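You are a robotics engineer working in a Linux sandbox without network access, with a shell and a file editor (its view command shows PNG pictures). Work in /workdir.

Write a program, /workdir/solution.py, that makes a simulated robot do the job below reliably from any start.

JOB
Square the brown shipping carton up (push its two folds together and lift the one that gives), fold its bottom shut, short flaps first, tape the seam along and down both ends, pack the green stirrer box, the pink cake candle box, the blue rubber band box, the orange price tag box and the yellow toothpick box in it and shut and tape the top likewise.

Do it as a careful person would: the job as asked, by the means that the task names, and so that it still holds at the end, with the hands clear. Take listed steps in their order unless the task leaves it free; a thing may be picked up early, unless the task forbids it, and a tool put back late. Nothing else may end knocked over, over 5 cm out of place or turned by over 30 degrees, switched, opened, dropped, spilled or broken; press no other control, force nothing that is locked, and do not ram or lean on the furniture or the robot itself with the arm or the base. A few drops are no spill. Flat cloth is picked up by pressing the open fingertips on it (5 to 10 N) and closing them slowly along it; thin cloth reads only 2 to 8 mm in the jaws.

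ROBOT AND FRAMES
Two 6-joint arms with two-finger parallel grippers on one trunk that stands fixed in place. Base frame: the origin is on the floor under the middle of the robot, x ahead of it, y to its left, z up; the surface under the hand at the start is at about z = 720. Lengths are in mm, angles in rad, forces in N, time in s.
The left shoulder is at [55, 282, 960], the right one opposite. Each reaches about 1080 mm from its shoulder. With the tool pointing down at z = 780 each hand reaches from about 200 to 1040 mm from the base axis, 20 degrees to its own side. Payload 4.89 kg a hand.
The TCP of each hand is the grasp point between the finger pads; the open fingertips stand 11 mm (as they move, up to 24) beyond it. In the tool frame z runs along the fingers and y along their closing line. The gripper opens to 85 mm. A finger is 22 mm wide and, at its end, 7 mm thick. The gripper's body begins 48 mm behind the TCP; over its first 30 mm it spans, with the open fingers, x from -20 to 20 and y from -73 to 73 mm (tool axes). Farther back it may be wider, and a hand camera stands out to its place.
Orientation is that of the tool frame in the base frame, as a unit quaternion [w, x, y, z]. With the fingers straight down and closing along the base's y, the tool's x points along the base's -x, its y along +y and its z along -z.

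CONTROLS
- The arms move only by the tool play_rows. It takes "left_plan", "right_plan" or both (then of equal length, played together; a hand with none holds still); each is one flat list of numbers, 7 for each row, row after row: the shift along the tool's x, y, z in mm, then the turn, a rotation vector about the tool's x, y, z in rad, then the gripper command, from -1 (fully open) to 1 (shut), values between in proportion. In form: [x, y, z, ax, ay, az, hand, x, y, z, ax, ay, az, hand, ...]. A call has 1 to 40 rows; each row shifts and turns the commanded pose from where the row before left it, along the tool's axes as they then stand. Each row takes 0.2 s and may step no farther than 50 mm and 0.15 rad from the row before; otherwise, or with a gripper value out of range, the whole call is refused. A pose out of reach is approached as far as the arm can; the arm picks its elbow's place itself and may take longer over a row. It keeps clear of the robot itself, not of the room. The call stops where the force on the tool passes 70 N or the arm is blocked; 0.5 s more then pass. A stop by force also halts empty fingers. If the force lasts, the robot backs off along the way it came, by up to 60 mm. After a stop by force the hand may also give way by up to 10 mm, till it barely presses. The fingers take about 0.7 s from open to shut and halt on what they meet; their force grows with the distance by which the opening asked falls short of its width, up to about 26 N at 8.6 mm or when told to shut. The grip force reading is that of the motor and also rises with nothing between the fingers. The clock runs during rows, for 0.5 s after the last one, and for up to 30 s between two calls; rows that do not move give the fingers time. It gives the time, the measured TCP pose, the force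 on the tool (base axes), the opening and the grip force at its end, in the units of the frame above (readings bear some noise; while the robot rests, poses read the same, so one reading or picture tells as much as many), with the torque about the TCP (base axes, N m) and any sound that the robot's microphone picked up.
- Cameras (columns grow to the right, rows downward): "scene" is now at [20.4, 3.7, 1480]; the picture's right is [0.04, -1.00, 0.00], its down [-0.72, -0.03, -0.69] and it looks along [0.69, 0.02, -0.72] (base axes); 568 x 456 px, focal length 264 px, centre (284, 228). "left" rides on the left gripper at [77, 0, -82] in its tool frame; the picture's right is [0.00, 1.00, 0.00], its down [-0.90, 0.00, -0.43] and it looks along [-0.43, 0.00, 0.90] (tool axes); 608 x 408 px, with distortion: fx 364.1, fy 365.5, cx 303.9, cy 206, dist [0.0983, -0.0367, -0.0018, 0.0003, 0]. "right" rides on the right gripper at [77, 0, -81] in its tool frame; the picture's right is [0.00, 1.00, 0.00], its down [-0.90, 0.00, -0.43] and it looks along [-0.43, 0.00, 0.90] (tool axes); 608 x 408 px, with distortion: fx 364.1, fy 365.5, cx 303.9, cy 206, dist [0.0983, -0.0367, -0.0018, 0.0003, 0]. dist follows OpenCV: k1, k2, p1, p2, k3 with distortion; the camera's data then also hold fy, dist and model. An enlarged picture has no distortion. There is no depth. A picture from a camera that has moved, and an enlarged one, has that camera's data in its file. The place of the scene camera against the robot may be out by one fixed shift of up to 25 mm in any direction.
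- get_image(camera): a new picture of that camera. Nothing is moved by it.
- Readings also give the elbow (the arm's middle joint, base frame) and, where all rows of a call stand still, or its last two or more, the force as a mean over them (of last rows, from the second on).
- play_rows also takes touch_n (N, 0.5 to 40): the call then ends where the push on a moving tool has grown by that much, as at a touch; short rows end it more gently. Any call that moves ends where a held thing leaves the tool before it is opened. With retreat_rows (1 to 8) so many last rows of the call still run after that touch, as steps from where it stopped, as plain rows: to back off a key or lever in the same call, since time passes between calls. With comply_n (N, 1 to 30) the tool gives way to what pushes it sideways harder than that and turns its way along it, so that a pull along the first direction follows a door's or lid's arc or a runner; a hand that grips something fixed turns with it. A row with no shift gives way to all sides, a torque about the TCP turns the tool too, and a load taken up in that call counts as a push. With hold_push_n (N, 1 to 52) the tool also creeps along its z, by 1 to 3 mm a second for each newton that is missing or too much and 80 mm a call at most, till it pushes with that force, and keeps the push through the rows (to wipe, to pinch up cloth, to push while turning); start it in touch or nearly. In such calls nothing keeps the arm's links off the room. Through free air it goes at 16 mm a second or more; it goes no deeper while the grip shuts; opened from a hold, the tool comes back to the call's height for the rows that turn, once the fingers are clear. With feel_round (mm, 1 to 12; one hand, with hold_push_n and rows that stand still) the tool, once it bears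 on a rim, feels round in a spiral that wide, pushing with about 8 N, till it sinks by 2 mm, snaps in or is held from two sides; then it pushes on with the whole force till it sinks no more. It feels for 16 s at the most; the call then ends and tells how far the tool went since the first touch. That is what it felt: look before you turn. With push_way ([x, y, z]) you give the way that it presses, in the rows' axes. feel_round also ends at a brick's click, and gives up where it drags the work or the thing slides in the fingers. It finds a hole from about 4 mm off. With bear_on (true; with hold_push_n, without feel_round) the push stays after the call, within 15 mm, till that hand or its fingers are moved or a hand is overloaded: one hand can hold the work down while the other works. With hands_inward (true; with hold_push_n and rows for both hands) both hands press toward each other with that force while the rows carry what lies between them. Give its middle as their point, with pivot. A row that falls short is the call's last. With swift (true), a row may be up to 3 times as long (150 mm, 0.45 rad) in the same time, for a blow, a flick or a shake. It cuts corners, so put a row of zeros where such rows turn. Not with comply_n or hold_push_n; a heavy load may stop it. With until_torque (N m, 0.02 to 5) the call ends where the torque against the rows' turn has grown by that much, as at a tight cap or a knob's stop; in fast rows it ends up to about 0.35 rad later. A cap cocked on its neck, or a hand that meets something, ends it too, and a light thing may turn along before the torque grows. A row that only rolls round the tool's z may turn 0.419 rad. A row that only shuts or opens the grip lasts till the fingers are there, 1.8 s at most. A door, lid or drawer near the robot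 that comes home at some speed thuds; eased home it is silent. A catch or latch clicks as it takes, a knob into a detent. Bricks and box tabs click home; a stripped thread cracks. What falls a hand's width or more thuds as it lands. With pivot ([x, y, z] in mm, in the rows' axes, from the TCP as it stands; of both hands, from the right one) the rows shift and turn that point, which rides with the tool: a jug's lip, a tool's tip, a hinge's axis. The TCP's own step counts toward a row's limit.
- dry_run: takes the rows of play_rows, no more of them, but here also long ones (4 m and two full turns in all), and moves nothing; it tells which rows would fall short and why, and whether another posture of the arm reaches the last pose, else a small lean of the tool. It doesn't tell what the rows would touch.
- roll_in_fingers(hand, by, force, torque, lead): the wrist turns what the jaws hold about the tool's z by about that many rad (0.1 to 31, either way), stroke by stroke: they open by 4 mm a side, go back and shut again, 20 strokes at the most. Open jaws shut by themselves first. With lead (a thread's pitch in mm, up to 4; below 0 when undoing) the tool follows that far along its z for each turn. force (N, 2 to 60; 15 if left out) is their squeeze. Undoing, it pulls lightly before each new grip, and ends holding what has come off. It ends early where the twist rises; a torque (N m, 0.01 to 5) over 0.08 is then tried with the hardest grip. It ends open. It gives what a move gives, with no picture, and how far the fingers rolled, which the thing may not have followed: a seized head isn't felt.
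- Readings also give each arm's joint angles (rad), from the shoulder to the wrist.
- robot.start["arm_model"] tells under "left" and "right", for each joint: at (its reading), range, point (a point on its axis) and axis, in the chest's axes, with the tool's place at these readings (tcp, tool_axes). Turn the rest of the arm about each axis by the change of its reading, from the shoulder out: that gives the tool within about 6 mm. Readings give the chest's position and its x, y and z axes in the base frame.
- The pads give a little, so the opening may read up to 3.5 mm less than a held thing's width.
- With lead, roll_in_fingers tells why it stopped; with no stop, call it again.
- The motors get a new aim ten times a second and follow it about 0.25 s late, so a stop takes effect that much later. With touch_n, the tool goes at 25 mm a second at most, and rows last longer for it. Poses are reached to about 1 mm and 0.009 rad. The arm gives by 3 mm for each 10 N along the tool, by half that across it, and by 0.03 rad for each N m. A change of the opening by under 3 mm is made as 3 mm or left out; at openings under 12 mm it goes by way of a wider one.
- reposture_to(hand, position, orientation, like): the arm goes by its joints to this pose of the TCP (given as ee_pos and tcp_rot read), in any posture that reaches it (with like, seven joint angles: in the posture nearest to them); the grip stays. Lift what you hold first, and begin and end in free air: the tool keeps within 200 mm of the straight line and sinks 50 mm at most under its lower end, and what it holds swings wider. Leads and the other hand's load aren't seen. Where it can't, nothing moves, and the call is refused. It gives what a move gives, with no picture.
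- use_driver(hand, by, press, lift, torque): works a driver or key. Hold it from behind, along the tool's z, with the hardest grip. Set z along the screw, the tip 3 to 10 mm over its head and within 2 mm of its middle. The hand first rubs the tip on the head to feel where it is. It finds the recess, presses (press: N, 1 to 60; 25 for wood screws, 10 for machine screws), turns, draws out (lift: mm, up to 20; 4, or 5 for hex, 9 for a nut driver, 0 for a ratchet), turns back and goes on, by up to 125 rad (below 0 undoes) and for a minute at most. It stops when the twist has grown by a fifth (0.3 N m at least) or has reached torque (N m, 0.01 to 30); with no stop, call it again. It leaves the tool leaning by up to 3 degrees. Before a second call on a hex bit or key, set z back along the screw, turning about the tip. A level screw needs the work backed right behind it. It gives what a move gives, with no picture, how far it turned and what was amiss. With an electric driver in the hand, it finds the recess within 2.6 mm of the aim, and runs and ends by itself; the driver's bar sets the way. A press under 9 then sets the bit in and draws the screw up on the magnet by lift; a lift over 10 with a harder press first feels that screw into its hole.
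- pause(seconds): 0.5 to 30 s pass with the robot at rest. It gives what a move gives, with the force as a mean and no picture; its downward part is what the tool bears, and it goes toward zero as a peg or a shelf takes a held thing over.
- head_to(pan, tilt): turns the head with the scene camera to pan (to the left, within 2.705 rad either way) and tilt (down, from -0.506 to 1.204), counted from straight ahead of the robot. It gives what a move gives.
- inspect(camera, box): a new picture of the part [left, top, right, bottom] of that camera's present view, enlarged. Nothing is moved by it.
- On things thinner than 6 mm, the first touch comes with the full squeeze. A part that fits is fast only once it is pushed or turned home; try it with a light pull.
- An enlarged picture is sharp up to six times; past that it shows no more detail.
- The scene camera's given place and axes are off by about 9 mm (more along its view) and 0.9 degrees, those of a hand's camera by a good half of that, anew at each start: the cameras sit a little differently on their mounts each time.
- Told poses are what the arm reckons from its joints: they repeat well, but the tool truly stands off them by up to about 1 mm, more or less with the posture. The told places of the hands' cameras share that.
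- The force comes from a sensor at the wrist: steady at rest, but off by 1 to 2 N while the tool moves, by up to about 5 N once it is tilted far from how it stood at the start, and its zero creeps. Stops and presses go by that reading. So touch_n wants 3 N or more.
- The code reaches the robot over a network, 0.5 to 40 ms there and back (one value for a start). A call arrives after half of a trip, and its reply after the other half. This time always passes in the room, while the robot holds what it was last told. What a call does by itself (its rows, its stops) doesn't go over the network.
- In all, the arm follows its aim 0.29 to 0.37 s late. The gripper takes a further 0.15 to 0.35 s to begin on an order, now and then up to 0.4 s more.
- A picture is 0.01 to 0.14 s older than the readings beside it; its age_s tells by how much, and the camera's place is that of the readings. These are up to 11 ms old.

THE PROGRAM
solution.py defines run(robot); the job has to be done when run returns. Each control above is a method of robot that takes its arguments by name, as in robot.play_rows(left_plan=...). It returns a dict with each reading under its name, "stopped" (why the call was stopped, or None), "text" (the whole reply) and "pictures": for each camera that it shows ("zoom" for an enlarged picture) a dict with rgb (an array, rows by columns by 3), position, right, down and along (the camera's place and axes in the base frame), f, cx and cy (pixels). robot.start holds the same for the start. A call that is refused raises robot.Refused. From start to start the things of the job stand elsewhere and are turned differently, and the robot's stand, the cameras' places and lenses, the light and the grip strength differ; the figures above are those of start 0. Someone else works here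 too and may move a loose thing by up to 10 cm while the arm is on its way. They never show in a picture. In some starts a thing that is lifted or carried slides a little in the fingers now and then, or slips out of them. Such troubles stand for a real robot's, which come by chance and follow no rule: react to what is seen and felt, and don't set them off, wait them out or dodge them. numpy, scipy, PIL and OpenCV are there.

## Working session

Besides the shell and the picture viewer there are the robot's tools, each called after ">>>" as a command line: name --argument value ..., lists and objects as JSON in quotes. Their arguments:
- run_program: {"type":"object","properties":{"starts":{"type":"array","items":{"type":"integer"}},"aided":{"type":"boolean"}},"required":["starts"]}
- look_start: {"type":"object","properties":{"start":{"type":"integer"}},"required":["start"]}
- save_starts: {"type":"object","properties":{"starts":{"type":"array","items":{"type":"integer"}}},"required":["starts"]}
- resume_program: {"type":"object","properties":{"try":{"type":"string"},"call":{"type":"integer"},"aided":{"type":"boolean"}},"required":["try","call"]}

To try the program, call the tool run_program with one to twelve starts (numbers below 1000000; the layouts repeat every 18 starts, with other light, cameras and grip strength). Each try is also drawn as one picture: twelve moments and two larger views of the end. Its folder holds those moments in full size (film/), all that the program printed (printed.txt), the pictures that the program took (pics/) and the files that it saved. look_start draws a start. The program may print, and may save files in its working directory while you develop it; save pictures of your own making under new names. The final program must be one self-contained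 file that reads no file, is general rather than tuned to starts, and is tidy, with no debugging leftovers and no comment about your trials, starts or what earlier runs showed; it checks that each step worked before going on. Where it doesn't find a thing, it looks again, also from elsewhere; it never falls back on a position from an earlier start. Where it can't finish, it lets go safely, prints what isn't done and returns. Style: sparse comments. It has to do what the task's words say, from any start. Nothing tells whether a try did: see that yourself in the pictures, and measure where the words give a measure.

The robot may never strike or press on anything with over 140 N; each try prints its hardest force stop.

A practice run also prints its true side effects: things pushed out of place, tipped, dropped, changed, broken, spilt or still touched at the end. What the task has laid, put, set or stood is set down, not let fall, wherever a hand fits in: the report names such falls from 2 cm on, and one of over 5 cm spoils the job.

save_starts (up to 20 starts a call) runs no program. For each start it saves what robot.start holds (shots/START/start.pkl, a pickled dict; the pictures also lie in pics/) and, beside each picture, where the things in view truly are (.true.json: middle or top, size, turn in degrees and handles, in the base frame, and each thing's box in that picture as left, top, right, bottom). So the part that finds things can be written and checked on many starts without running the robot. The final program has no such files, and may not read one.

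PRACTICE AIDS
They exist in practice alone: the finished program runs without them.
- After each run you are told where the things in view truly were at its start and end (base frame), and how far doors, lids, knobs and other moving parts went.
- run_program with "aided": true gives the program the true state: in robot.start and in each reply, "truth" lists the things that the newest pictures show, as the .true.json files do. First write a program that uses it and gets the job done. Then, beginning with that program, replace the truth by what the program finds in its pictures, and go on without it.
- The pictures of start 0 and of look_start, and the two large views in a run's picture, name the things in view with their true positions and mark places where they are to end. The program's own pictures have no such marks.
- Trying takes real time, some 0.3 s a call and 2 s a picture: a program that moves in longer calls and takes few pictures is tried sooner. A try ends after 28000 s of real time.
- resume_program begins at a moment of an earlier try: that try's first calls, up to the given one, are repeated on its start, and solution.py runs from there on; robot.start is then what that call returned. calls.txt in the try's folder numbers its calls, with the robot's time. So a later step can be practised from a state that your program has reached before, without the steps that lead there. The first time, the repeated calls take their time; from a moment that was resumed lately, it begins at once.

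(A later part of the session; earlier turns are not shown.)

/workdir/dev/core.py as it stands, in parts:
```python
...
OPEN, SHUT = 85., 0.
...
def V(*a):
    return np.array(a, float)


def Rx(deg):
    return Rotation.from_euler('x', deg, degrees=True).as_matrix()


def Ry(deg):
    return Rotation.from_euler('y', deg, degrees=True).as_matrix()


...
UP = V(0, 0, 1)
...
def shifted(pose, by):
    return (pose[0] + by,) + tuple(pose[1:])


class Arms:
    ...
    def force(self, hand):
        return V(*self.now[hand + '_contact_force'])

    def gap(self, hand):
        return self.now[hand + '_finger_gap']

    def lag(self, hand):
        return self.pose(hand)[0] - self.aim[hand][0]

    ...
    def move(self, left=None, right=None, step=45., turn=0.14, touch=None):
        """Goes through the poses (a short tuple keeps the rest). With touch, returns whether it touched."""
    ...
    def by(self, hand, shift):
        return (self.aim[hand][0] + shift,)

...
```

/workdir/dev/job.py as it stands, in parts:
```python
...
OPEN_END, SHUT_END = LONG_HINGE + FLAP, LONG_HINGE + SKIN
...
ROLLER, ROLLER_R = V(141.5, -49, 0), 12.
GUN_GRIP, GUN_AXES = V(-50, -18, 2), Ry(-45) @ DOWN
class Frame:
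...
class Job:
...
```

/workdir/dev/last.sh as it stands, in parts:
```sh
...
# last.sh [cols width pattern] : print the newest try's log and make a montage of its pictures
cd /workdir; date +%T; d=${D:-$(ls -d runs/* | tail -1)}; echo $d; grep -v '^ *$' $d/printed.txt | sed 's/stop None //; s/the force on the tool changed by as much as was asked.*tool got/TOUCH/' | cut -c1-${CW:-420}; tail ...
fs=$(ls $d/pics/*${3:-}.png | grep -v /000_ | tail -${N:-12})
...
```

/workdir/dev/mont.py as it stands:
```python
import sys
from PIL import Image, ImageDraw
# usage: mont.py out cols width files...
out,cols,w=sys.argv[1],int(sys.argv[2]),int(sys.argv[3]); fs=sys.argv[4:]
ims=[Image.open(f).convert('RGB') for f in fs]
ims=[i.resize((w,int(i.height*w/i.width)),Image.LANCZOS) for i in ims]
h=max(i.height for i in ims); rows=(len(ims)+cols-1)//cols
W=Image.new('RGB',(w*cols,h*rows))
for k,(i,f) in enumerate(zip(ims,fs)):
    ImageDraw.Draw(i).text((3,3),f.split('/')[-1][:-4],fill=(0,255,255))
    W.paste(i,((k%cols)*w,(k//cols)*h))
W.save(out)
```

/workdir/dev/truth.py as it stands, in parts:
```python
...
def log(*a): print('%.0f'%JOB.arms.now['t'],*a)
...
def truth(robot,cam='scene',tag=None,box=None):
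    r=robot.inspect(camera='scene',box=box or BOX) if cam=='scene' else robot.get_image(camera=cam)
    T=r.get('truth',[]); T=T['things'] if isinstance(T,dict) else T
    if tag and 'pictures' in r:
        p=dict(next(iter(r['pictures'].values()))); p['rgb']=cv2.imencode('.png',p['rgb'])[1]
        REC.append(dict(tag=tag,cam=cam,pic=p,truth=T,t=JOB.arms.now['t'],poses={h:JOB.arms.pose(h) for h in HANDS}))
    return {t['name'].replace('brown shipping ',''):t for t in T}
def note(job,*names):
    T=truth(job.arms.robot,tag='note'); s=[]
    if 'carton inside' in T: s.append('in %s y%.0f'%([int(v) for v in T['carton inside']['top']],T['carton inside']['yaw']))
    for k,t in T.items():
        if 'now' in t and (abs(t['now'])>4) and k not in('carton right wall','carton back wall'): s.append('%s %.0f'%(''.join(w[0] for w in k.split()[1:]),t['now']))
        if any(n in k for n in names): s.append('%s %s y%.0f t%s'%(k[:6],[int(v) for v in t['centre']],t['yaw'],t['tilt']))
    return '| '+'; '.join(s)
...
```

View /tmp/m.png

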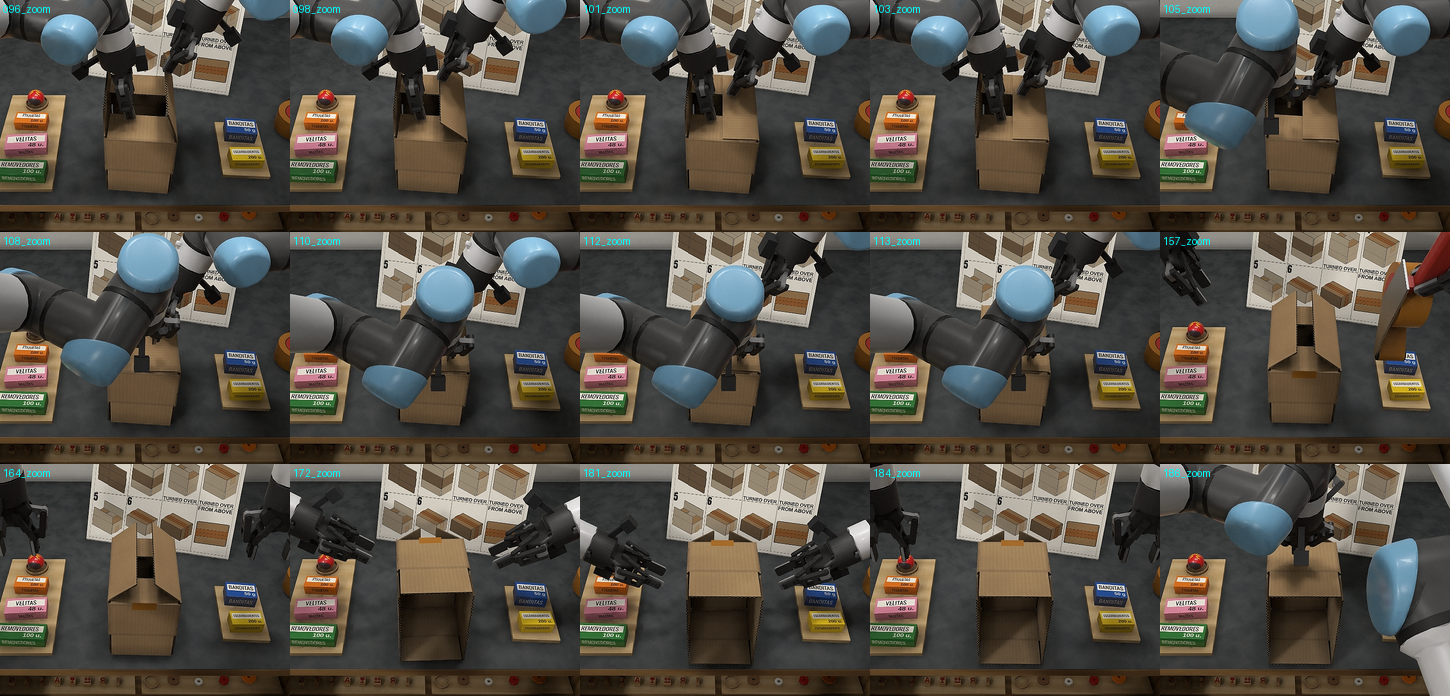

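```bash
cd /workdir; ls runs; sed -n 62,122p dev/e_flaps.py | cut -c1-210; for r in 013 014 015; do echo == $r; grep -v '^ *$' runs/${r}_start0/printed.txt | grep -v truth | sed 's/stop None //; s/stop stopped.*tool got/TOUCH/; s/l p\[[^]]*\]/l/' | cut -c1-150 | tail -22; done
```

```text
002_start0
003_start0
004_start0
005_start0
006_start0
007_start0
008_start0
009_start0
010_start0
010_start18
011_start0
011_start13
012_start0
013_start13
014_start0
015_start0
016_start0
016_start4
017_start0
017_start4
018_start0
018_start4
019_start0
019_start4
def expA(b,robot):
    O=V(682.5,-55,0); Q=Rz(1); zs=889; zl=893
    print([t for k,t in b.truth(box=[220,140,380,280],only=None).items() if 'bottom flap' in k])
    def short(side,phi,lean,rho=50,off=0):
        a=np.radians(phi); c=V(side*(105-rho*np.sin(a)+(3.5+off)*np.cos(a)),0,zs+rho*np.cos(a)+(3.5+off)*np.sin(a))
        R=Q@Ry(side*lean)@DOWN
        return tip(O+Q@c-side*R[:,0]*11,R)
    def both(phi,**k): return dict(left=short(-1,phi,30,**k),right=short(1,phi,0,**k))
    def go(phis,v=20):
        P=[both(p) for p in phis]; b.move(**{h:[p[h] for p in P] for h in HANDS},v=v); b.show('phi %d'%phis[-1])
    P=both(0,rho=110,off=12); b.move(**{h:[(b.cmd[h][0]+V(0,0,80),None,1),P[h]] for h in HANDS},v=48); b.show('above')
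    b.move(**both(0,off=12),v=30)
    go(range(0,46,9)); flapT(b,'45'); go(range(54,91,9)); flapT(b,'90')
    go(range(81,8,-9)); flapT(b,'back')
    go(range(18,136,9)); flapT(b,'135'); go([140,145]); flapT(b,'145')
    go(range(135,44,-9)); flapT(b,'back')
    b.r=robot.pause(seconds=3); flapT(b,'3s')
    def long(side,phi,lean=25,rho=50,off=0):
        a=np.radians(phi); c=V(0,side*(70-rho*np.sin(a)+(3.5+off)*np.cos(a)),zl+rho*np.cos(a)+(3.5+off)*np.sin(a))
        R=Q@Rx(-side*lean)@Rz(side*90)@DOWN
        return tip(O+Q@c+R[:,0]*11,R)
    b.move(left=(b.cmd['left'][0]+V(0,0,90),),right=(b.cmd['right'][0]+V(0,0,90),),v=48)
    b.move(left=long(1,0,40,rho=110,off=15),right=long(-1,0,40,rho=110,off=15),v=48)
    b.move(left=long(1,0,40,off=15),right=long(-1,0,40,off=15),v=30)
    def gol(phis):
        b.move(left=[long(1,p,40,rho=42) for p in phis],right=[long(-1,p,40,rho=42) for p in phis],v=15); b.show('long %d'%phis[-1]); flapT(b,'long')
    gol(range(0,21,5)); gol(range(25,46,5))
    if np.linalg.norm(b.F('left'))>15: return
    gol(range(54,91,9)); gol(range(81,8,-9))
def expB(b,robot):
    BOX=[220,160,380,290]
    b.move(right=([800,-440,1000],DOWN),v=48); g=b.truth('right',only=None)['red tape gun']; print(g); Rg=Rz(g['yaw']); pg=V(*g['centre']); be=np.radians(45)
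    z=V(np.sin(be),0,-np.cos(be)); y=V(0,1,0); Rt=np.array([np.cross(y,z),y,z]).T; pt=V(-62,-18,2)
    R=Rz(-15)@Rg@Rt; p=pg+Rg@pt
    RL=Rx(-40)@Rz(90)@DOWN
    b.move(right=[(p+V(-30,80,130),R),(p+V(-30,0,55),R)],left=([790,100,900],Rx(-30)@Rz(90)@DOWN),v=48); b.show('above'); robot.get_image(camera='right')
    b.move(right=(p,R),left=([790,60,770],RL),v=30); b.grip(right=1); b.show('grip'); robot.get_image(camera='right')
    b.move(left=([790,60,710],),v=10,touch_n=4)
    b.move(right=(p+V(0,0,55),),left=(b.cmd['left'][0]-V(0,0,6),),v=15); b.r=robot.pause(seconds=0.5); b.show('lift'); print(b.r['right_moment'],b.r['right_finger_force']); print(b.truth('right',only=None).get(
    def gun(r,al):
        Gx=gun_axes(al); return (V(*r)+Gx@(pt-ROLLER),Gx@Rt)
    def look(tag,cam='scene'):
        b.r=robot.pause(seconds=0.5); print(tag,b.r['stopped'],'F',b.F('right'),'M',b.r['right_moment'],'gap',b.r['right_finger_gap'],'d',b.meas('right')[0]-b.cmd['right'][0],b.r['text'].split('\n')[-1][:80] if
        T=b.truth(cam,only=None) if cam!='scene' else b.truth(box=BOX,only=None)
        print('    ',[(k,v.get('centre'),v.get('yaw'),v.get('tilt')) for k,v in T.items() if 'tape' in k or k=='carton'])
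    b.move(right=[(p+V(0,80,75),),(p+V(0,150,200),),gun([820,-70 ,800],20),gun([820,-70 ,755],20)],v=48); b.show('hover'); look('hover')
    b.move(right=gun([820,-70 ,730],20),v=3,touch_n=3)
    z=(b.cmd['right'][0]-gun([0,0,0],20)[0])[2]; print('z',z)
    b.move(right=gun([820,-70 ,z-2],20),v=3); look('press')
    b.move(right=gun([780,-70 ,z-2],20),v=8); b.show('drawn');look('draw')
    b.move(right=gun([750,-70 ,z+15],20),v=8); b.show('drawn');look('air')
    b.move(right=[gun([710,-70 ,z+15],45),gun([605,-70 ,z+5],50)],v=12); b.show('drawn');look('out','scene')
    b.move(right=[gun([605,-70 ,z-70],50)],v=8); b.show('drawn');look('down','scene')
    for al in (35,20,0):
        b.move(right=[gun([605,-70 ,z-70],al)],v=10,w=0.05); look('tilt%d'%al,'scene')
    b.move(right=[gun([595,-70 ,z-90],0)],v=6); b.show('drawn');look('pull','scene')
    b.move(right=[gun([540,-70 ,z-60],30)],v=15); b.show('drawn');look('away','scene')
def run(robot):
    b=Bot(robot)
    (expA if b.r['t']>1 else expB)(b,robot)
    done()
== 013
== 014
     [('carton', [677.0, 24.0, 841.0], 178.0, 90), ('red tape gun', [758.0, -478.0, 749.0], 8.0, 0)] [('right', 89.7), ('back ', 89.5), ('front', 87.8
grip t=93.0 l F[-1.2  1.9 13.1] gap 74.0 | r p[ 711.  -502.   750.2] F[ 0.4 -2.5 -1.7] gap 22.0
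hover None t99 FL [-2.1  2.3 13. ] F [ 0.4  0.  -4.9] M [0.08, 0.14, 0.0] gap 22.0 d [-0.4  0.4 -0.7] 
     [('carton', [677.0, 25.0, 841.0], 178.0, 90), ('red tape gun', [836.0, -55.0, 988.0], 7.0, 91)] [('right', 90.0), ('back ', 90.3), ('front', 88.9
[0.082, 0.67, 0.0, 1.201, 2.128, 0.805, 1.731]
touch stopped in row 8 (right hand): the force on the tool changed by as much as was asked; the commanded pose now lies on the row's line, as far alon
x 118.29499898288817
press None t104 FL [-4.7  2.1  7.5] F [ 7.   0.4 -4.9] M [0.16, -1.03, -0.1] gap 22.0 d [ 1.6 -0.6  0.4] 
up None t105 FL [-5.9  1.8  7.5] F [ 5.7  0.  -5.4] M [-0.02, -0.93, -0.13] gap 22.0 d [ 1.5 -1.3  0.3] 
up None t107 FL [-2.2  1.5  7.4] F [ 3.7 -0.3 -4. ] M [0.07, -0.45, -0.05] gap 22.0 d [ 1.7 -0.4  0.8] 
corner None t110 FL [-1.3  1.4  4.8] F [ 1.3  0.2 -1.1] M [0.03, 0.14, 0.02] gap 22.0 d [ 1.2 -0.3  1.2] 
     [('carton', [677.0, 26.0, 841.0], 179.0, 90), ('red tape gun', [792.0, -54.0, 1055.0], 3.0, 91)] [('right', 89.6), ('back ', 87.9), ('front', 88.
top None t112 FL [-1.5  1.7  4.9] F [ 1.  -0.3 -4.8] M [0.1, 0.21, 0.05] gap 22.0 d [ 0.9 -1.   1.1] 
     [('carton', [677.0, 26.0, 841.0], 179.0, 90), ('red tape gun', [751.0, -53.0, 1055.0], 3.0, 91)] [('right', 89.6), ('back ', 87.9), ('front', 88.
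top None t114 FL [-1.1  1.5  4.7] F [ 0.7  0.4 -4.7] M [0.03, 0.17, 0.02] gap 22.0 d [ 0.8 -0.6  2.2] 
     [('carton', [677.0, 26.0, 841.0], 179.0, 90), ('red tape gun', [701.0, -51.0, 1056.0], 3.0, 91)] [('right', 89.6), ('back ', 87.9), ('front', 88.
air None t115 FL [-1.2  1.5  4.9] F [ 1.1  0.4 -5.3] M [0.08, 0.19, 0.05] gap 22.0 d [ 1.  -0.8  2.8] 
     [('carton', [677.0, 26.0, 841.0], 179.0, 90), ('red tape gun', [692.0, -51.0, 1071.0], 3.0, 91)] [('right', 89.6), ('back ', 87.9), ('front', 88.
free None t119 FL [-0.3  0.4 -0.2] F [ 0.7  0.3 -4.6] M [0.01, 0.17, 0.01] gap 22.0 d [ 1.2 -0.7  2.6] 
     [('carton', [677.0, 26.0, 841.0], 179.0, 90), ('red tape gun', [692.0, -51.0, 1071.0], 3.0, 91)] [('back ', 87.9), ('front', 88.2), ('right', 89.
free None t119 FL [-0.3  0.4 -0.2] F [ 0.7  0.3 -4.6] M [0.01, 0.17, 0.01] gap 22.0 d [ 1.2 -0.7  2.6] 
     [('carton', [677.0, 26.0, 841.0], 179.0, 90), ('red tape gun', [692.0, -51.0, 1071.0], 3.0, 91)] [('back ', 87.9), ('front', 88.2), ('right', 89.
== 015
end stopped in row 5 (right hand): the held thing left the tool; the commanded pose is now the measured one t130 FL [-0.6  0.1  0.9] F [ 0.6 -0.6 -0.8
     [('carton', [677.0, 26.0, 841.0], 179.0, 90), ('red tape gun', [614.0, -40.0, 1057.0], -3.0, 89)] [('front', 88.6), ('left ', 91.0), ('back ', 88
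corner None t141 FL [-0.3  0.4  0.5] F [ 0.4 -1.7 -1.4] M [0.24, 0.2, 0.11] gap 25.6 d [0.2 0.6 0.2] 
wall None t143 FL [-0.4  0.6  0.4] F [ 0.7 -1.7 -1.1] M [0.21, 0.23, 0.14] gap 25.6 d [-0.2  0.6  0.5] 
     [('carton', [677.0, 26.0, 841.0], 179.0, 90), ('red tape gun', [471.0, -39.0, 940.0], -9.0, 91)] [('front', 88.5), ('left ', 91.0), ('back ', 88.
[0.319, 0.311, 0.0, 2.578, 3.937, 1.084, 1.826]
tilt44 None t145 FL [0.2 0.3 0.4] F [ 0.5 -1.4 -1.2] M [0.22, 0.22, 0.09] gap 25.6 d [-0.8  0.2  0.9] 
head pan, tilt: [0.035, 0.806]
tilt38 None t146 FL [-0.1  0.9  0.5] F [-1.3 -1.3 -1.8] M [0.25, 0.2, 0.03] gap 25.6 d [-0.9  0.4  0.8] 
head pan, tilt: [0.035, 0.806]
tilt32 None t148 FL [-0.6  0.6  1.4] F [-0.8 -0.5 -0.9] M [0.17, 0.22, 0.04] gap 25.6 d [-0.8 -0.2  0.8] 
head pan, tilt: [0.035, 0.806]
tilt22 None t150 FL [-0.1  0.9  0.8] F [-1.8 -0.8 -1.6] M [0.21, 0.2, 0.01] gap 24.8 d [-0.8 -0.3  0.7] 
     [('carton', [701.0, 29.0, 841.0], -177.0, 90), ('red tape gun', [538.0, -41.0, 965.0], -17.0, 87)] [('front', 88.5), ('right', 89.6), ('back ', 8
pull None t151 FL [0.1 0.3 0.6] F [-2.1 -0.6 -0.7] M [0.1, 0.15, 0.0] gap 24.4 d [-1.  -0.   1.4] 
head pan, tilt: [0.035, 0.806]
off None t152 FL [-0.3  0.6  0.1] F [ 1.  -0.4 -1.2] M [0.15, 0.22, 0.06] gap 24.4 d [ 0.1 -0.1  0.2] 
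off None t154 FL [-0.9  0.7  0.5] F [ 0.5 -0.3 -1. ] M [0.12, 0.18, -0.01] gap 24.4 d [ 0. -0. -0.] 
     [('carton', [707.0, 29.0, 841.0], -176.0, 90), ('red tape gun', [463.0, -38.0, 1000.0], -16.0, 87)] [('front', 88.4), ('right', 89.6), ('back ', 
side None t156 FL [-0.2  0.2 -1.9] F [ 0.3 -0.1 -1.3] M [0.1, 0.11, -0.04] gap 23.2 d [-0.8  0.2  0.8] 
     [('carton', [707.0, 29.0, 841.0], -176.0, 90), ('red tape gun', [494.0, -158.0, 997.0], -28.0, 87)] [('front', 88.4), ('right', 89.6), ('back ', 
aim t=157.3 l F[-0.5 -0.6 -0.3] gap 70.4 | r p[ 469.7 -162.  1050.6] F[ 0.6  0.4 -0.9] gap 23.6grep: runs/013_start0/printed.txt: No such file or directory
```

View /workdir/runs/019_start0/film.png

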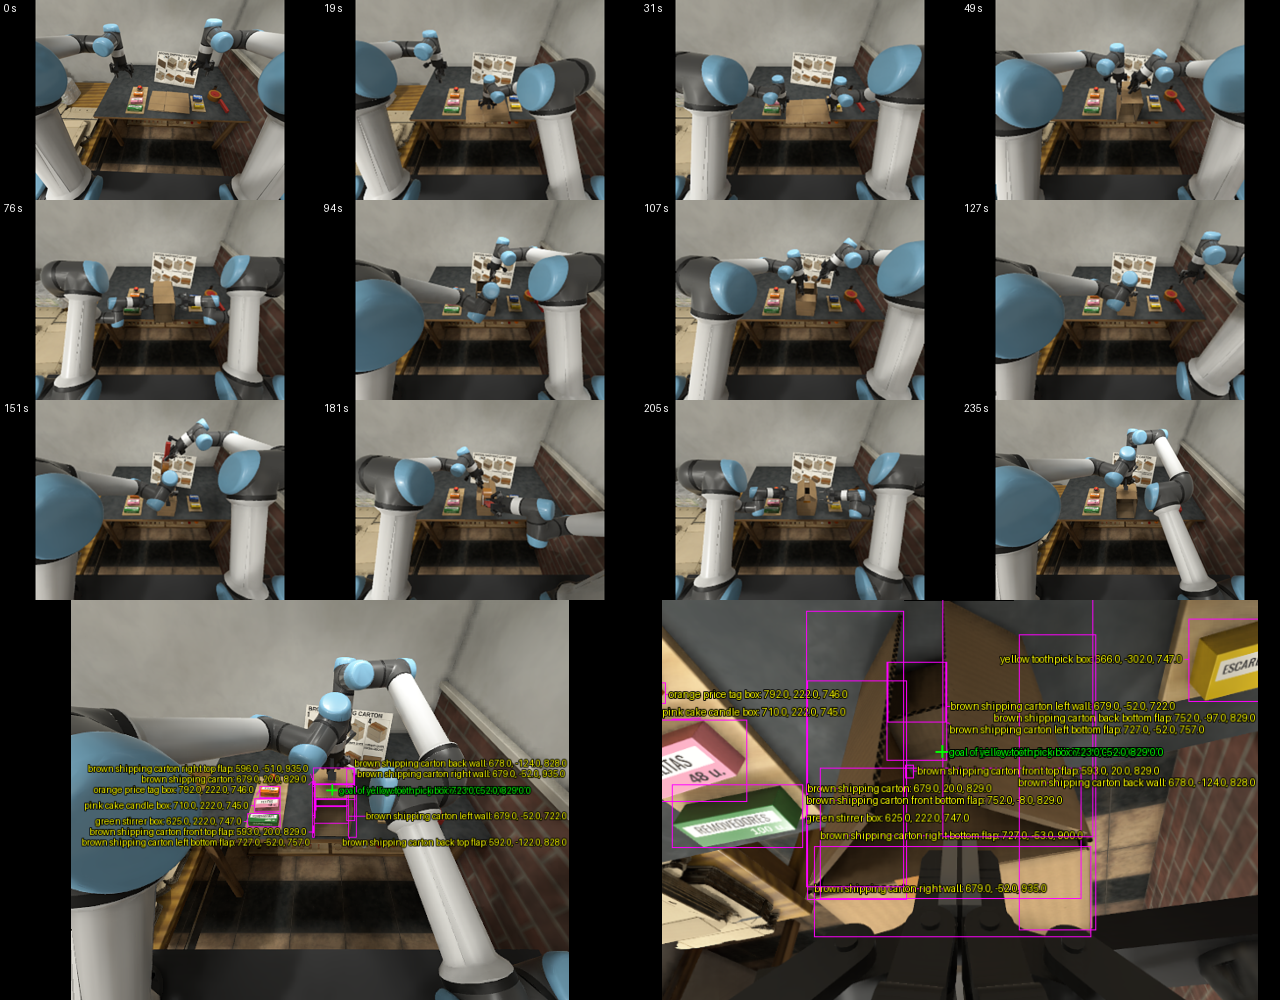

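```bash
cd /workdir; ls runs/014_start0/pics/*.png | tail -9 | xargs -n1 basename | tr '\n' ' '; ls runs/015_start0/pics/*.png | xargs -n1 basename | tr '\n' ' '; python3 dev/mont.py /tmp/m.png 4 360 $(ls runs/014_start0/pics/*.png | tail -4) $(ls runs/015_start0/pics/*.png | tail -n 12 | sed -n '1,5p;10,12p'); sed -n 12,30p dev/e.py | cut -c1-200;  grep -v '^ *$' runs/015_start0/printed.txt | sed 's/stop None //; s/stopped in.*tool got/TOUCH/; s/l p\[[^]]*\]/l/' | cut -c1-170 | head -16
```

```text
072_zoom.png 077_zoom.png 083_zoom.png 091_zoom.png 094_zoom.png 096_zoom.png 098_zoom.png 102_zoom.png 103_zoom.png 104_zoom.png 106_left.png 112_zoom.png 113_left.png 118_zoom.png 124_zoom.png 128_zoom.png 131_zoom.png 133_left.png     return (pos-R@V(77,0,-82),R)
def run(robot):
    b=Bot(robot)
    O=V(672,-47,0); Q=Rz(-2); top=895.5
    def gun(x,z,al):
        Gx=Q@gun_axes(al); return (O+Q@V(x,0,z)+Gx@(pt-ROLLER),Gx@Rt)
    b.move(left=[([620,200,1020],DOWN),aim(V(770,190,1040),V(740,-47,880))],v=48); b.show('aim'); robot.get_image(camera='left')
    RL=Q@Rx(-40)@Rz(-90)@DOWN
    def hold(z): return tip(O+Q@V(0,56,z)-RL[:,0]*11,RL,17.5)
    b.move(left=[hold(top+40),hold(top-4)],right=gun(-25,top+12,20),v=30); look(b,'hold',None)
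    b.move(right=gun(-25,top+5,20),v=3,touch_n=3); look(b,'touch',None)
    z=(b.cmd['right'][0]-gun(0,0,20)[0])[2]-top-1.5; print('z',z)
    b.move(right=gun(-25,top+z,20),v=3); look(b,'press',None)
    b.move(right=gun(-108.5,top+z,52),v=8); look(b,'end'); robot.get_image(camera='left')
    b.move(right=[gun(-108.5-10.5*np.cos(a),top+z*np.sin(a),52) for a in np.radians([60,30,0])]+[gun(-119,top-30,52)],v=5); look(b,'corner',None)
    b.move(right=gun(-119,top-75,52),v=6); look(b,'wall',[250,190,340,270]); print(b.r['right_joint angles'])
    for al in (44,38,32):
        b.move(right=gun(-119,top-75,al),v=10,w=0.03); look(b,'tilt%d'%al,None); print(b.r['text'].split('\n')[-1][:150])
    b.move(right=gun(-123,top-75,22),v=10,w=0.03); look(b,'tilt22',[250,190,340,270])
aim t=125.0 l F[-0.8  0.3  0.2] gap 70.4 | r p[ 668.9  -51.5 1117.3] F[ 0.4 -0.2 -4.5] gap 22.0
hold None t127 FL [-1.3 -0.1  3.5] F [-0.9 -0.4  8.6] M [0.31, 0.4, 0.04] gap 26.8 d [-1.8 -0.1  4.9] 
touch TOUCH t128 FL [0.1 0.7 0.6] F [ 0.3 -0.3 -3.6] M [0.1, 0.14, -0.01] gap 24.4 d [0. 0. 0.] 
z 13.733208461414279
press None t129 FL [0.  0.3 0.1] F [ 0.2 -0.1 -1.6] M [0.2, 0.14, 0.01] gap 24.4 d [ 0.8 -0.8  1.4] 
end stopped in row 5 (right hand): the held thing left the tool; the commanded pose is now the measured one t130 FL [-0.6  0.1  0.9] F [ 0.6 -0.6 -0.8] M [0.16, 0.01, 0.0
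     [('carton', [677.0, 26.0, 841.0], 179.0, 90), ('red tape gun', [614.0, -40.0, 1057.0], -3.0, 89)] [('front', 88.6), ('left ', 91.0), ('back ', 88.6), ('right', 89.6)
corner None t141 FL [-0.3  0.4  0.5] F [ 0.4 -1.7 -1.4] M [0.24, 0.2, 0.11] gap 25.6 d [0.2 0.6 0.2] 
wall None t143 FL [-0.4  0.6  0.4] F [ 0.7 -1.7 -1.1] M [0.21, 0.23, 0.14] gap 25.6 d [-0.2  0.6  0.5] 
     [('carton', [677.0, 26.0, 841.0], 179.0, 90), ('red tape gun', [471.0, -39.0, 940.0], -9.0, 91)] [('front', 88.5), ('left ', 91.0), ('back ', 88.5), ('right', 89.6)]
[0.319, 0.311, 0.0, 2.578, 3.937, 1.084, 1.826]
tilt44 None t145 FL [0.2 0.3 0.4] F [ 0.5 -1.4 -1.2] M [0.22, 0.22, 0.09] gap 25.6 d [-0.8  0.2  0.9] 
head pan, tilt: [0.035, 0.806]
tilt38 None t146 FL [-0.1  0.9  0.5] F [-1.3 -1.3 -1.8] M [0.25, 0.2, 0.03] gap 25.6 d [-0.9  0.4  0.8] 
head pan, tilt: [0.035, 0.806]
tilt32 None t148 FL [-0.6  0.6  1.4] F [-0.8 -0.5 -0.9] M [0.17, 0.22, 0.04] gap 25.6 d [-0.8 -0.2  0.8] 
```

View /tmp/m.png

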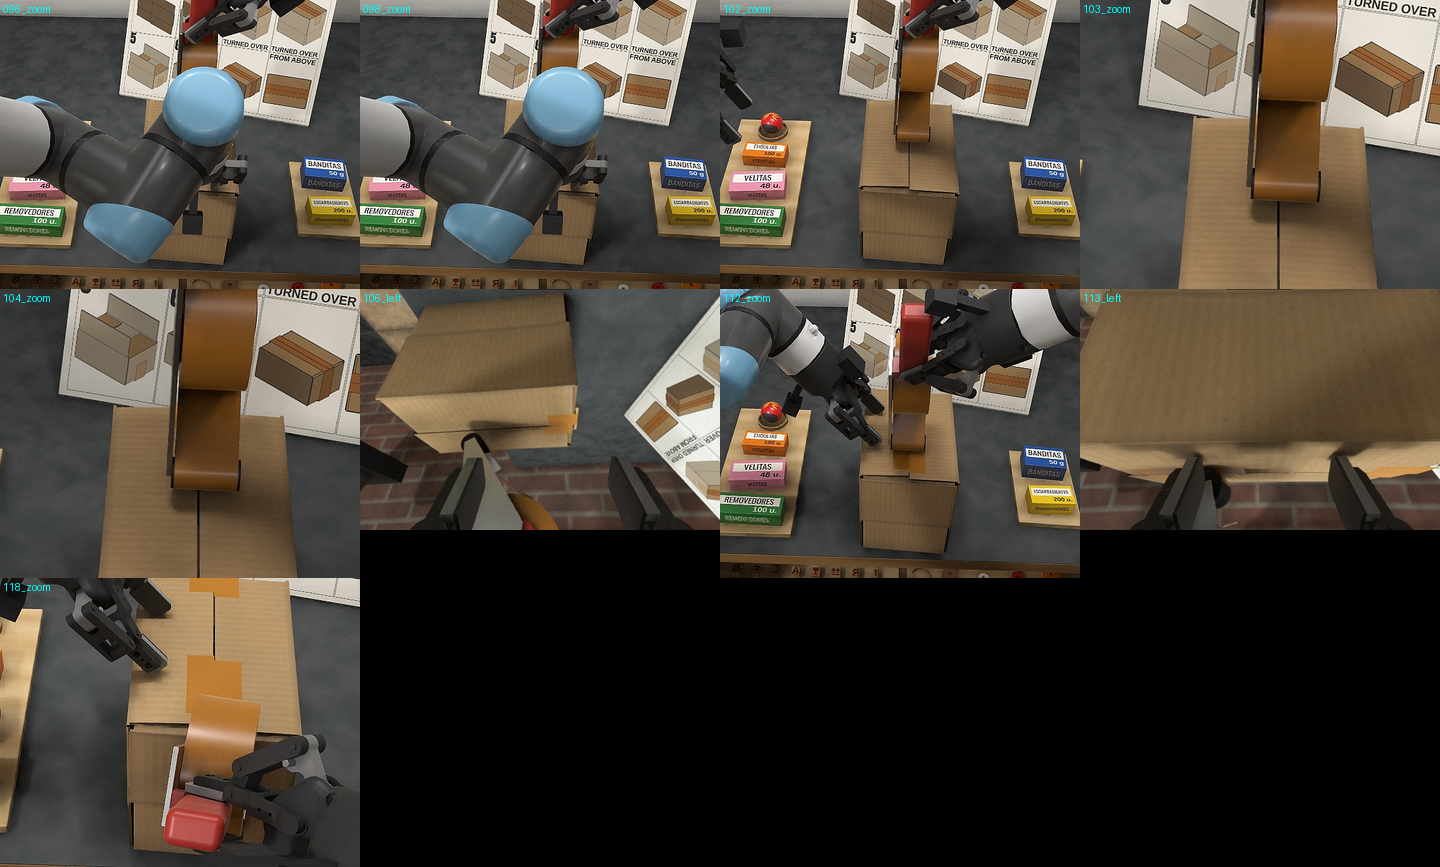

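```bash
cd /workdir; awk '$2>123 && $2<146' runs/019_start0/calls.txt | tr '\n' ';'; grep -n "fell short" -B12 runs/019_start0/printed.txt | cut -c1-120 | head -20; cp runs/019_start0/rec.pkl /tmp/rec19.pkl 2>/dev/null; ls runs/019_start0 | head; cat > dev/x1.py <<'E'


def run(robot):
    global JOB
    JOB=j=Job(robot); a=j.arms
    a.aim['right']=a.aim['right'][:2]+(SHUT,); a.aim['left']=(a.aim['left'][0]-3*UP,a.aim['left'][1],54.)
    box=Frame((695,-55,841),-2); top=SHUT_END+ROLLER_R
    def gun(x,z,lean):
        axes = box.R @ Ry(90 - lean) @ Rx(90)
        return box(x, 0, z) + axes @ (GUN_GRIP - ROLLER), axes @ GUN_AXES, SHUT
    def stroke(x0,x1,lean,force,tag):
        a.move(right=gun(x0,top+14,lean)); free=a.force('right')
        a.move(right=gun(x0,top-10,lean),step=3,touch=3); z=(a.aim['right'][0]-gun(0,0,lean)[0])[2]
        for i in range(3):
            z-=np.clip((force-(a.force('right')-free)[2])/2.6,-3,3); a.move(right=gun(x0,z,lean),step=3)
        f0=a.force('right')-free
        a.move(right=gun(x1,z,lean),step=6)
        log(tag,'z %.1f true %.1f'%(z-top,z-top+a.lag('right')[2]),f0,a.force('right')-free,'L',a.force('left'),'gap',a.gap('right'),note(j))
        T=truth(robot,'left'); print('     ',[(k,t['centre'],t['yaw'],t['tilt']) for k,t in T.items() if 'gun' in k],[(k[:10],t['now']) for k,t in T.items() if 'now' in t])
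        a.move(right=gun(x1,top+40,lean)); robot.get_image(camera='left')
    try:
        a.move(right=[shifted(gun(100,top+60,5),V(0,-150,0)),gun(100,top+60,5)])
        stroke(100,80,5,11,'a5 11N')
        stroke(75,55,22,7,'a22 7N')
        a.move(left=a.by('left',-4*UP),step=3)
        stroke(50,30,22,11,'a22 11N left hard')
        stroke(20,0,5,5,'a5 5N')
        stroke(-10,-30,5,3,'a5 3N')
    except Trouble as t:
        import traceback; print(traceback.format_exc()[-600:])
    print('\n'*5+' '*3000)
E
cat dev/core.py dev/job.py dev/truth.py dev/x1.py > solution.py
```

```text
93 124.0 s play_rows;94 124.0 s inspect;95 124.0 s inspect;96 127.1 s play_rows;97 127.1 s get_image;98 129.6 s play_rows;99 131.0 s play_rows;100 132.6 s play_rows;101 135.4 s play_rows;102 140.4 s play_rows;103 141.3 s play_rows;104 142.8 s play_rows;105 143.7 s play_rows;106 144.9 s play_rows;60-226 tumbled | in [723, -52, 829] y-91; bbf 50; fbf 50; lbf 87
61-Traceback (most recent call last):
62-  File "solution.py", line 610, in run
63-    j.spread(e.box(720+SHUT_END))
64-    ~~~~~~~~^^^^^^^^^^^^^^^^^^^^^
65-  File "solution.py", line 333, in spread
66-    both(inside(0, 130, 0), inside(0, 90, 16), inside(0, 50, 16))
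67-    ~~~~^^^^^^^^^^^^^^^^^^^^^^^^^^^^^^^^^^^^^^^^^^^^^^^^^^^^^^^^^
68-  File "solution.py", line 331, in both
69-    a.move(*map(list, zip(*poses)), **options)
70-    ~~~~~~^^^^^^^^^^^^^^^^^^^^^^^^^^^^^^^^^^^^
71-  File "solution.py", line 151, in move
72:    raise Trouble('the %s hand fell short of its aim' % hand)
73:<run_path>.Trouble: the left hand fell short of its aim
calls.txt
film
film.png
pics
printed.txt
rec.pkl
solution.py
```

>>> resume_program --try "019_start0" --call 101 --aided true

```text
start 0: the program ran to its end; ended at 180 s after 52 calls; force stops 0; side effects: order carton front bottom is still touched; tape gun is still touched; picture: runs/020_start0/film.png
truly, at the start (base frame, mm): brown shipping carton middle [739.0, 10.0, 722.0], turned -96.0 degrees; green stirrer box middle [625.0, 222.0, 747.0], turned -92.0 degrees; brown shipping carton inside top [695.0, 14.0, 793.0], turned -96.0 degrees; pink cake candle box middle [710.0, 222.0, 745.0], turned -86.0 degrees; blue rubber band box middle [755.0, -306.0, 749.0], turned -96.0 degrees; orange price tag box middle [792.0, 222.0, 746.0], turned -93.0 degrees; yellow toothpick box middle [665.0, -302.0, 747.0], turned -90.0 degrees; long goods board middle [750.0, 222.0, 730.0], turned -90.0 degrees; short goods board middle [713.0, -304.0, 726.0], turned -93.0 degrees; brown shipping carton right bottom flap middle [640.0, -156.0, 724.0], turned to -0.0 degrees (shut 90.0, open 0.0); brown shipping carton back wall middle [726.0, -129.0, 731.0], turned to 178.0 degrees (shut 90.0, open 0.0); brown shipping carton back bottom flap middle [640.0, -121.0, 731.0], turned to 0.0 degrees (shut 90.0, open 0.0); rubber ball middle [875.0, 222.0, 754.0], turned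 -90.0 degrees; brown shipping carton back top flap middle [812.0, -138.0, 731.0], turned to 0.0 degrees (shut 90.0, open 0.0); brown shipping carton left bottom flap middle [661.0, 53.0, 728.0], turned to 0.0 degrees (shut 90.0, open 0.0); brown shipping carton left wall middle [743.0, 45.0, 728.0], turned to 2.0 degrees (shut 90.0, open 0.0)
truly, at the end (base frame, mm): brown shipping carton middle [698.0, 20.0, 841.0], turned 178.0 degrees; green stirrer box middle [625.0, 222.0, 747.0], turned -92.0 degrees; brown shipping carton inside top [696.0, -52.0, 886.0], turned 178.0 degrees; pink cake candle box middle [710.0, 222.0, 745.0], turned -86.0 degrees; blue rubber band box middle [756.0, -306.0, 749.0], turned -96.0 degrees; orange price tag box middle [792.0, 222.0, 746.0], turned -93.0 degrees; yellow toothpick box middle [666.0, -302.0, 747.0], turned -90.0 degrees; brown shipping carton right bottom flap middle [621.0, -51.0, 888.0], turned to 89.6 degrees (shut 90.0, open 0.0); red tape gun middle [701.0, -52.0, 1091.0], turned 34.0 degrees; brown shipping carton right wall middle [585.0, -49.0, 841.0], turned to 87.2 degrees (shut 90.0, open 0.0); brown shipping carton back bottom flap middle [688.0, -88.0, 893.0], turned to 88.5 degrees (shut 90.0, open 0.0); brown shipping carton front bottom flap middle [697.0, -16.0, 894.0], turned to 87.6 degrees (shut 90.0, open 0.0); brown shipping carton back wall middle [687.0, -123.0, 841.0], turned to 92.8 degrees (shut 90.0, open 0.0); brown shipping carton right top flap middle [586.0, -48.0, 759.0], turned to 0.1 degrees (shut 90.0, open 0.0); brown shipping carton back top flap middle [687.0, -123.0, 755.0], turned to 0.7 degrees (shut 90.0, open 0.0); brown shipping carton front top flap middle [698.0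, 19.0, 755.0], turned to 1.3 degrees (shut 90.0, open 0.0)
truly, parts that move: brown shipping carton right bottom flap turns from 90 (shut) to 0 (open) degrees: -0 at the start, -0 to 90 on the way, 89.6 at the end; brown shipping carton back wall turns from 90 (shut) to 0 (open) degrees: 178 at the start, 46.2 to 178 on the way, 92.8 at the end; brown shipping carton back bottom flap turns from 90 (shut) to 0 (open) degrees: 0 at the start, 0 to 90.3 on the way, 88.5 at the end; brown shipping carton back top flap turns from 90 (shut) to 0 (open) degrees: 0 at the start, 0 to 3.7 on the way, 0.7 at the end; brown shipping carton left bottom flap turns from 90 (shut) to 0 (open) degrees: 0 at the start, 0 to 91.9 on the way, 89.6 at the end; brown shipping carton left wall turns from 90 (shut) to 0 (open) degrees: 2 at the start, 2 to 133.8 on the way, 87.2 at the end; lid left corner tab turns from 85 (shut) to 0 (open) degrees: -0 at the start, -0 to -0 on the way, -0 at the end; brown shipping carton front bottom flap turns from 90 (shut) to 0 (open) degrees: 0 at the start, 0 to 89.7 on the way, 87.6 at the end
```

```bash
cd /workdir; grep -v '^ *$' runs/020_start0/printed.txt | cut -c1-230; python3 dev/mont.py /tmp/m.png 3 460 $(ls runs/020_start0/pics/*left.png | grep -v /000 | tail -10 | sed -n '2p;4p;6p;8p;10p') $(ls runs/020_start0/pics/*zoom.png | tail -1)
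```

```text
147 a5 11N z -3.3 true 0.1 [1.4 0.4 9.7] [ 1.6  0.3 10.6] L [-0.7  2.5  0.3] gap 22.0 | in [695, -52, 886] y178; rbf 90; bbf 90; fbf 90; lbf 90
      [('red tape gun', [811.0, -55.0, 1052.0], 35.0, 94)] [('carton rig', 89.8), ('carton rig', 87.2), ('carton bac', 90.1), ('carton fro', 89.4), ('carton bac', 92.8), ('carton lef', 89.8), ('carton rig', 0.1), ('carton bac', 0.
155 a22 7N z 0.4 true 2.0 [-1.4 -0.3  7.1] [ 0.4 -0.2  7. ] L [-1.4  2.7  1.8] gap 22.0 | in [695, -52, 886] y178; rbf 90; bbf 88; fbf 88; lbf 90
      [('red tape gun', [743.0, -53.0, 1058.0], 8.0, 94)] [('carton rig', 89.6), ('carton rig', 87.2), ('carton bac', 88.5), ('carton fro', 87.6), ('carton bac', 92.8), ('carton lef', 89.6), ('carton rig', 0.1), ('carton bac', 0.8
164 a22 11N left hard z -2.2 true 1.7 [-1.4 -0.7 10.2] [ 0.9 -0.6  8.3] L [-0.4  2.5  0.6] gap 22.0 | in [695, -52, 886] y178; rbf 90; bbf 89; fbf 88; lbf 90
      [('red tape gun', [718.0, -52.0, 1058.0], 8.0, 94)] [('carton rig', 89.6), ('carton rig', 87.2), ('carton bac', 88.6), ('carton fro', 87.7), ('carton bac', 92.8), ('carton lef', 89.6), ('carton rig', 0.1), ('carton bac', 0.8
172 a5 5N z 0.5 true 2.2 [0.5 0.  6.1] [1.2 0.1 6.5] L [ 0.4  1.7 -0.3] gap 22.0 | in [695, -52, 886] y178; rbf 90; bbf 89; fbf 88; lbf 90
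      [('red tape gun', [731.0, -52.0, 1054.0], 35.0, 94)] [('carton rig', 89.6), ('carton rig', 87.2), ('carton bac', 88.6), ('carton fro', 87.7), ('carton bac', 92.8), ('carton lef', 89.6), ('carton rig', 0.1), ('carton bac', 0.
179 a5 3N z 1.6 true 2.3 [ 0.3 -0.8  4.5] [ 0.8 -0.4  6.7] L [-0.4  2.   0.5] gap 22.0 | in [695, -52, 886] y178; rbf 90; bbf 88; fbf 88; lbf 90
      [('red tape gun', [702.0, -51.0, 1054.0], 33.0, 94)] [('carton rig', 89.6), ('carton rig', 87.2), ('carton bac', 88.5), ('carton fro', 87.6), ('carton bac', 92.8), ('carton lef', 89.6), ('carton rig', 0.1), ('carton bac', 0.
```

View /tmp/m.png

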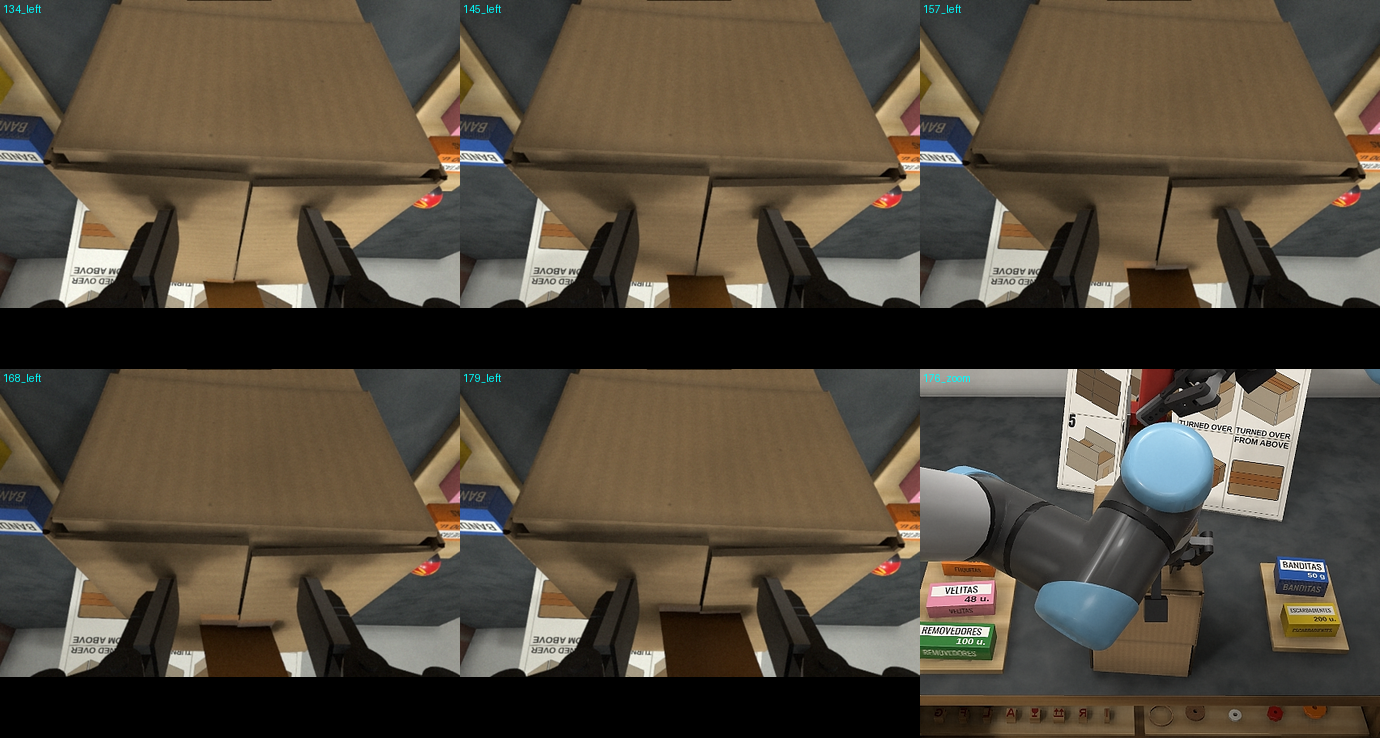

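```bash
cd /workdir; python3 - <<'E'
import cv2,glob,numpy as np
fs=sorted(glob.glob('runs/020_start0/pics/*left.png'))[-10:]
ims=[cv2.resize(cv2.imread(f)[280:408,230:410],None,fx=2.6,fy=2.6,interpolation=cv2.INTER_CUBIC) for f in fs[1::2]]
ims.append(0*ims[0])
cv2.imwrite('/tmp/m.png',np.clip(np.vstack([np.hstack(ims[:3]),np.hstack(ims[3:])])*1.3,0,255))
E
```

```text
[ WARN:0@0.189] global loadsave.cpp:1063 imwrite_ Unsupported depth image for selected encoder is fallbacked to CV_8U.
```

View /tmp/m.png

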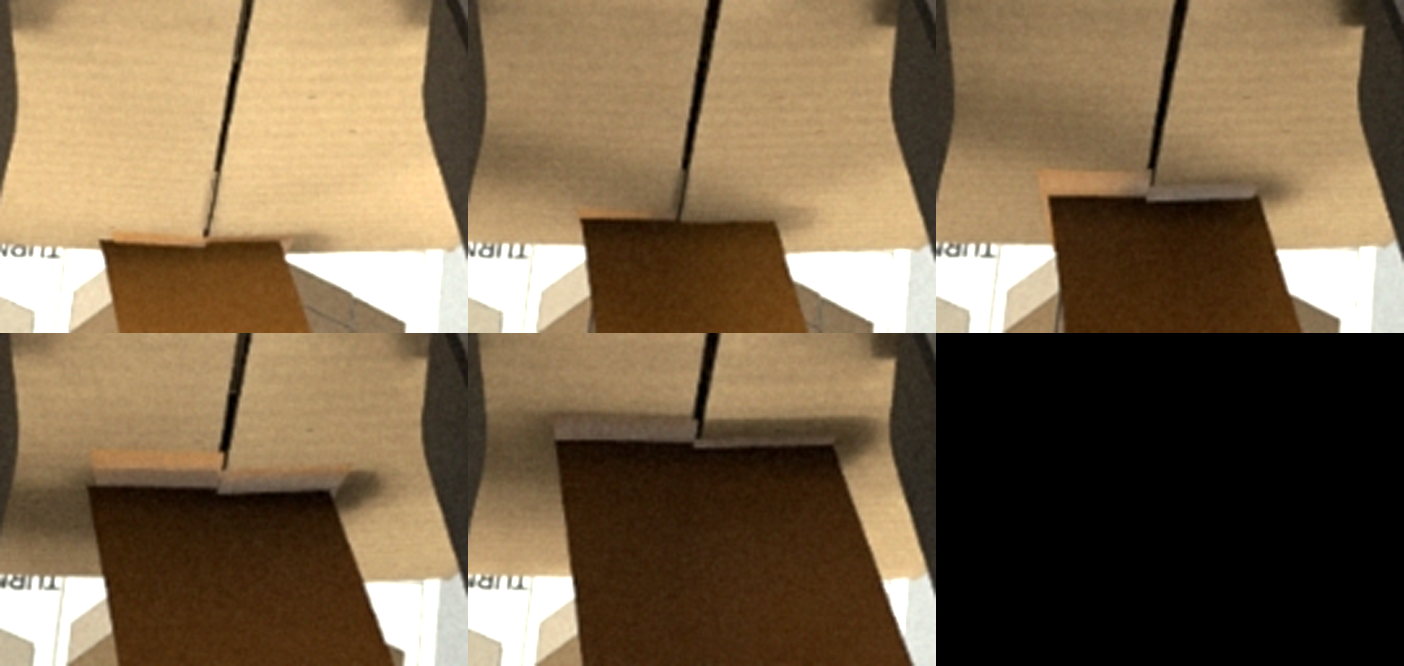

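```bash
cd /workdir; ls runs/019_start0/film; python3 - <<'E'
import cv2,glob,numpy as np
fs=sorted(glob.glob('runs/019_start0/film/*.png'))
ims=[]
for f in fs[8:10]:
    im=cv2.imread(f); print(im.shape); h,w=im.shape[:2]; s=w/568
    ims.append(cv2.resize(im[int(150*s):int(270*s),int(240*s):int(360*s)],(600,600),interpolation=cv2.INTER_CUBIC))
cv2.imwrite('/tmp/m.png',np.hstack(ims))
E
```

```text
00_0s.png
01_19s.png
02_31s.png
03_49s.png
04_76s.png
05_94s.png
06_107s.png
07_127s.png
08_151s.png
09_181s.png
10_205s.png
11_235s.png
(400, 640, 3)
(400, 640, 3)
```

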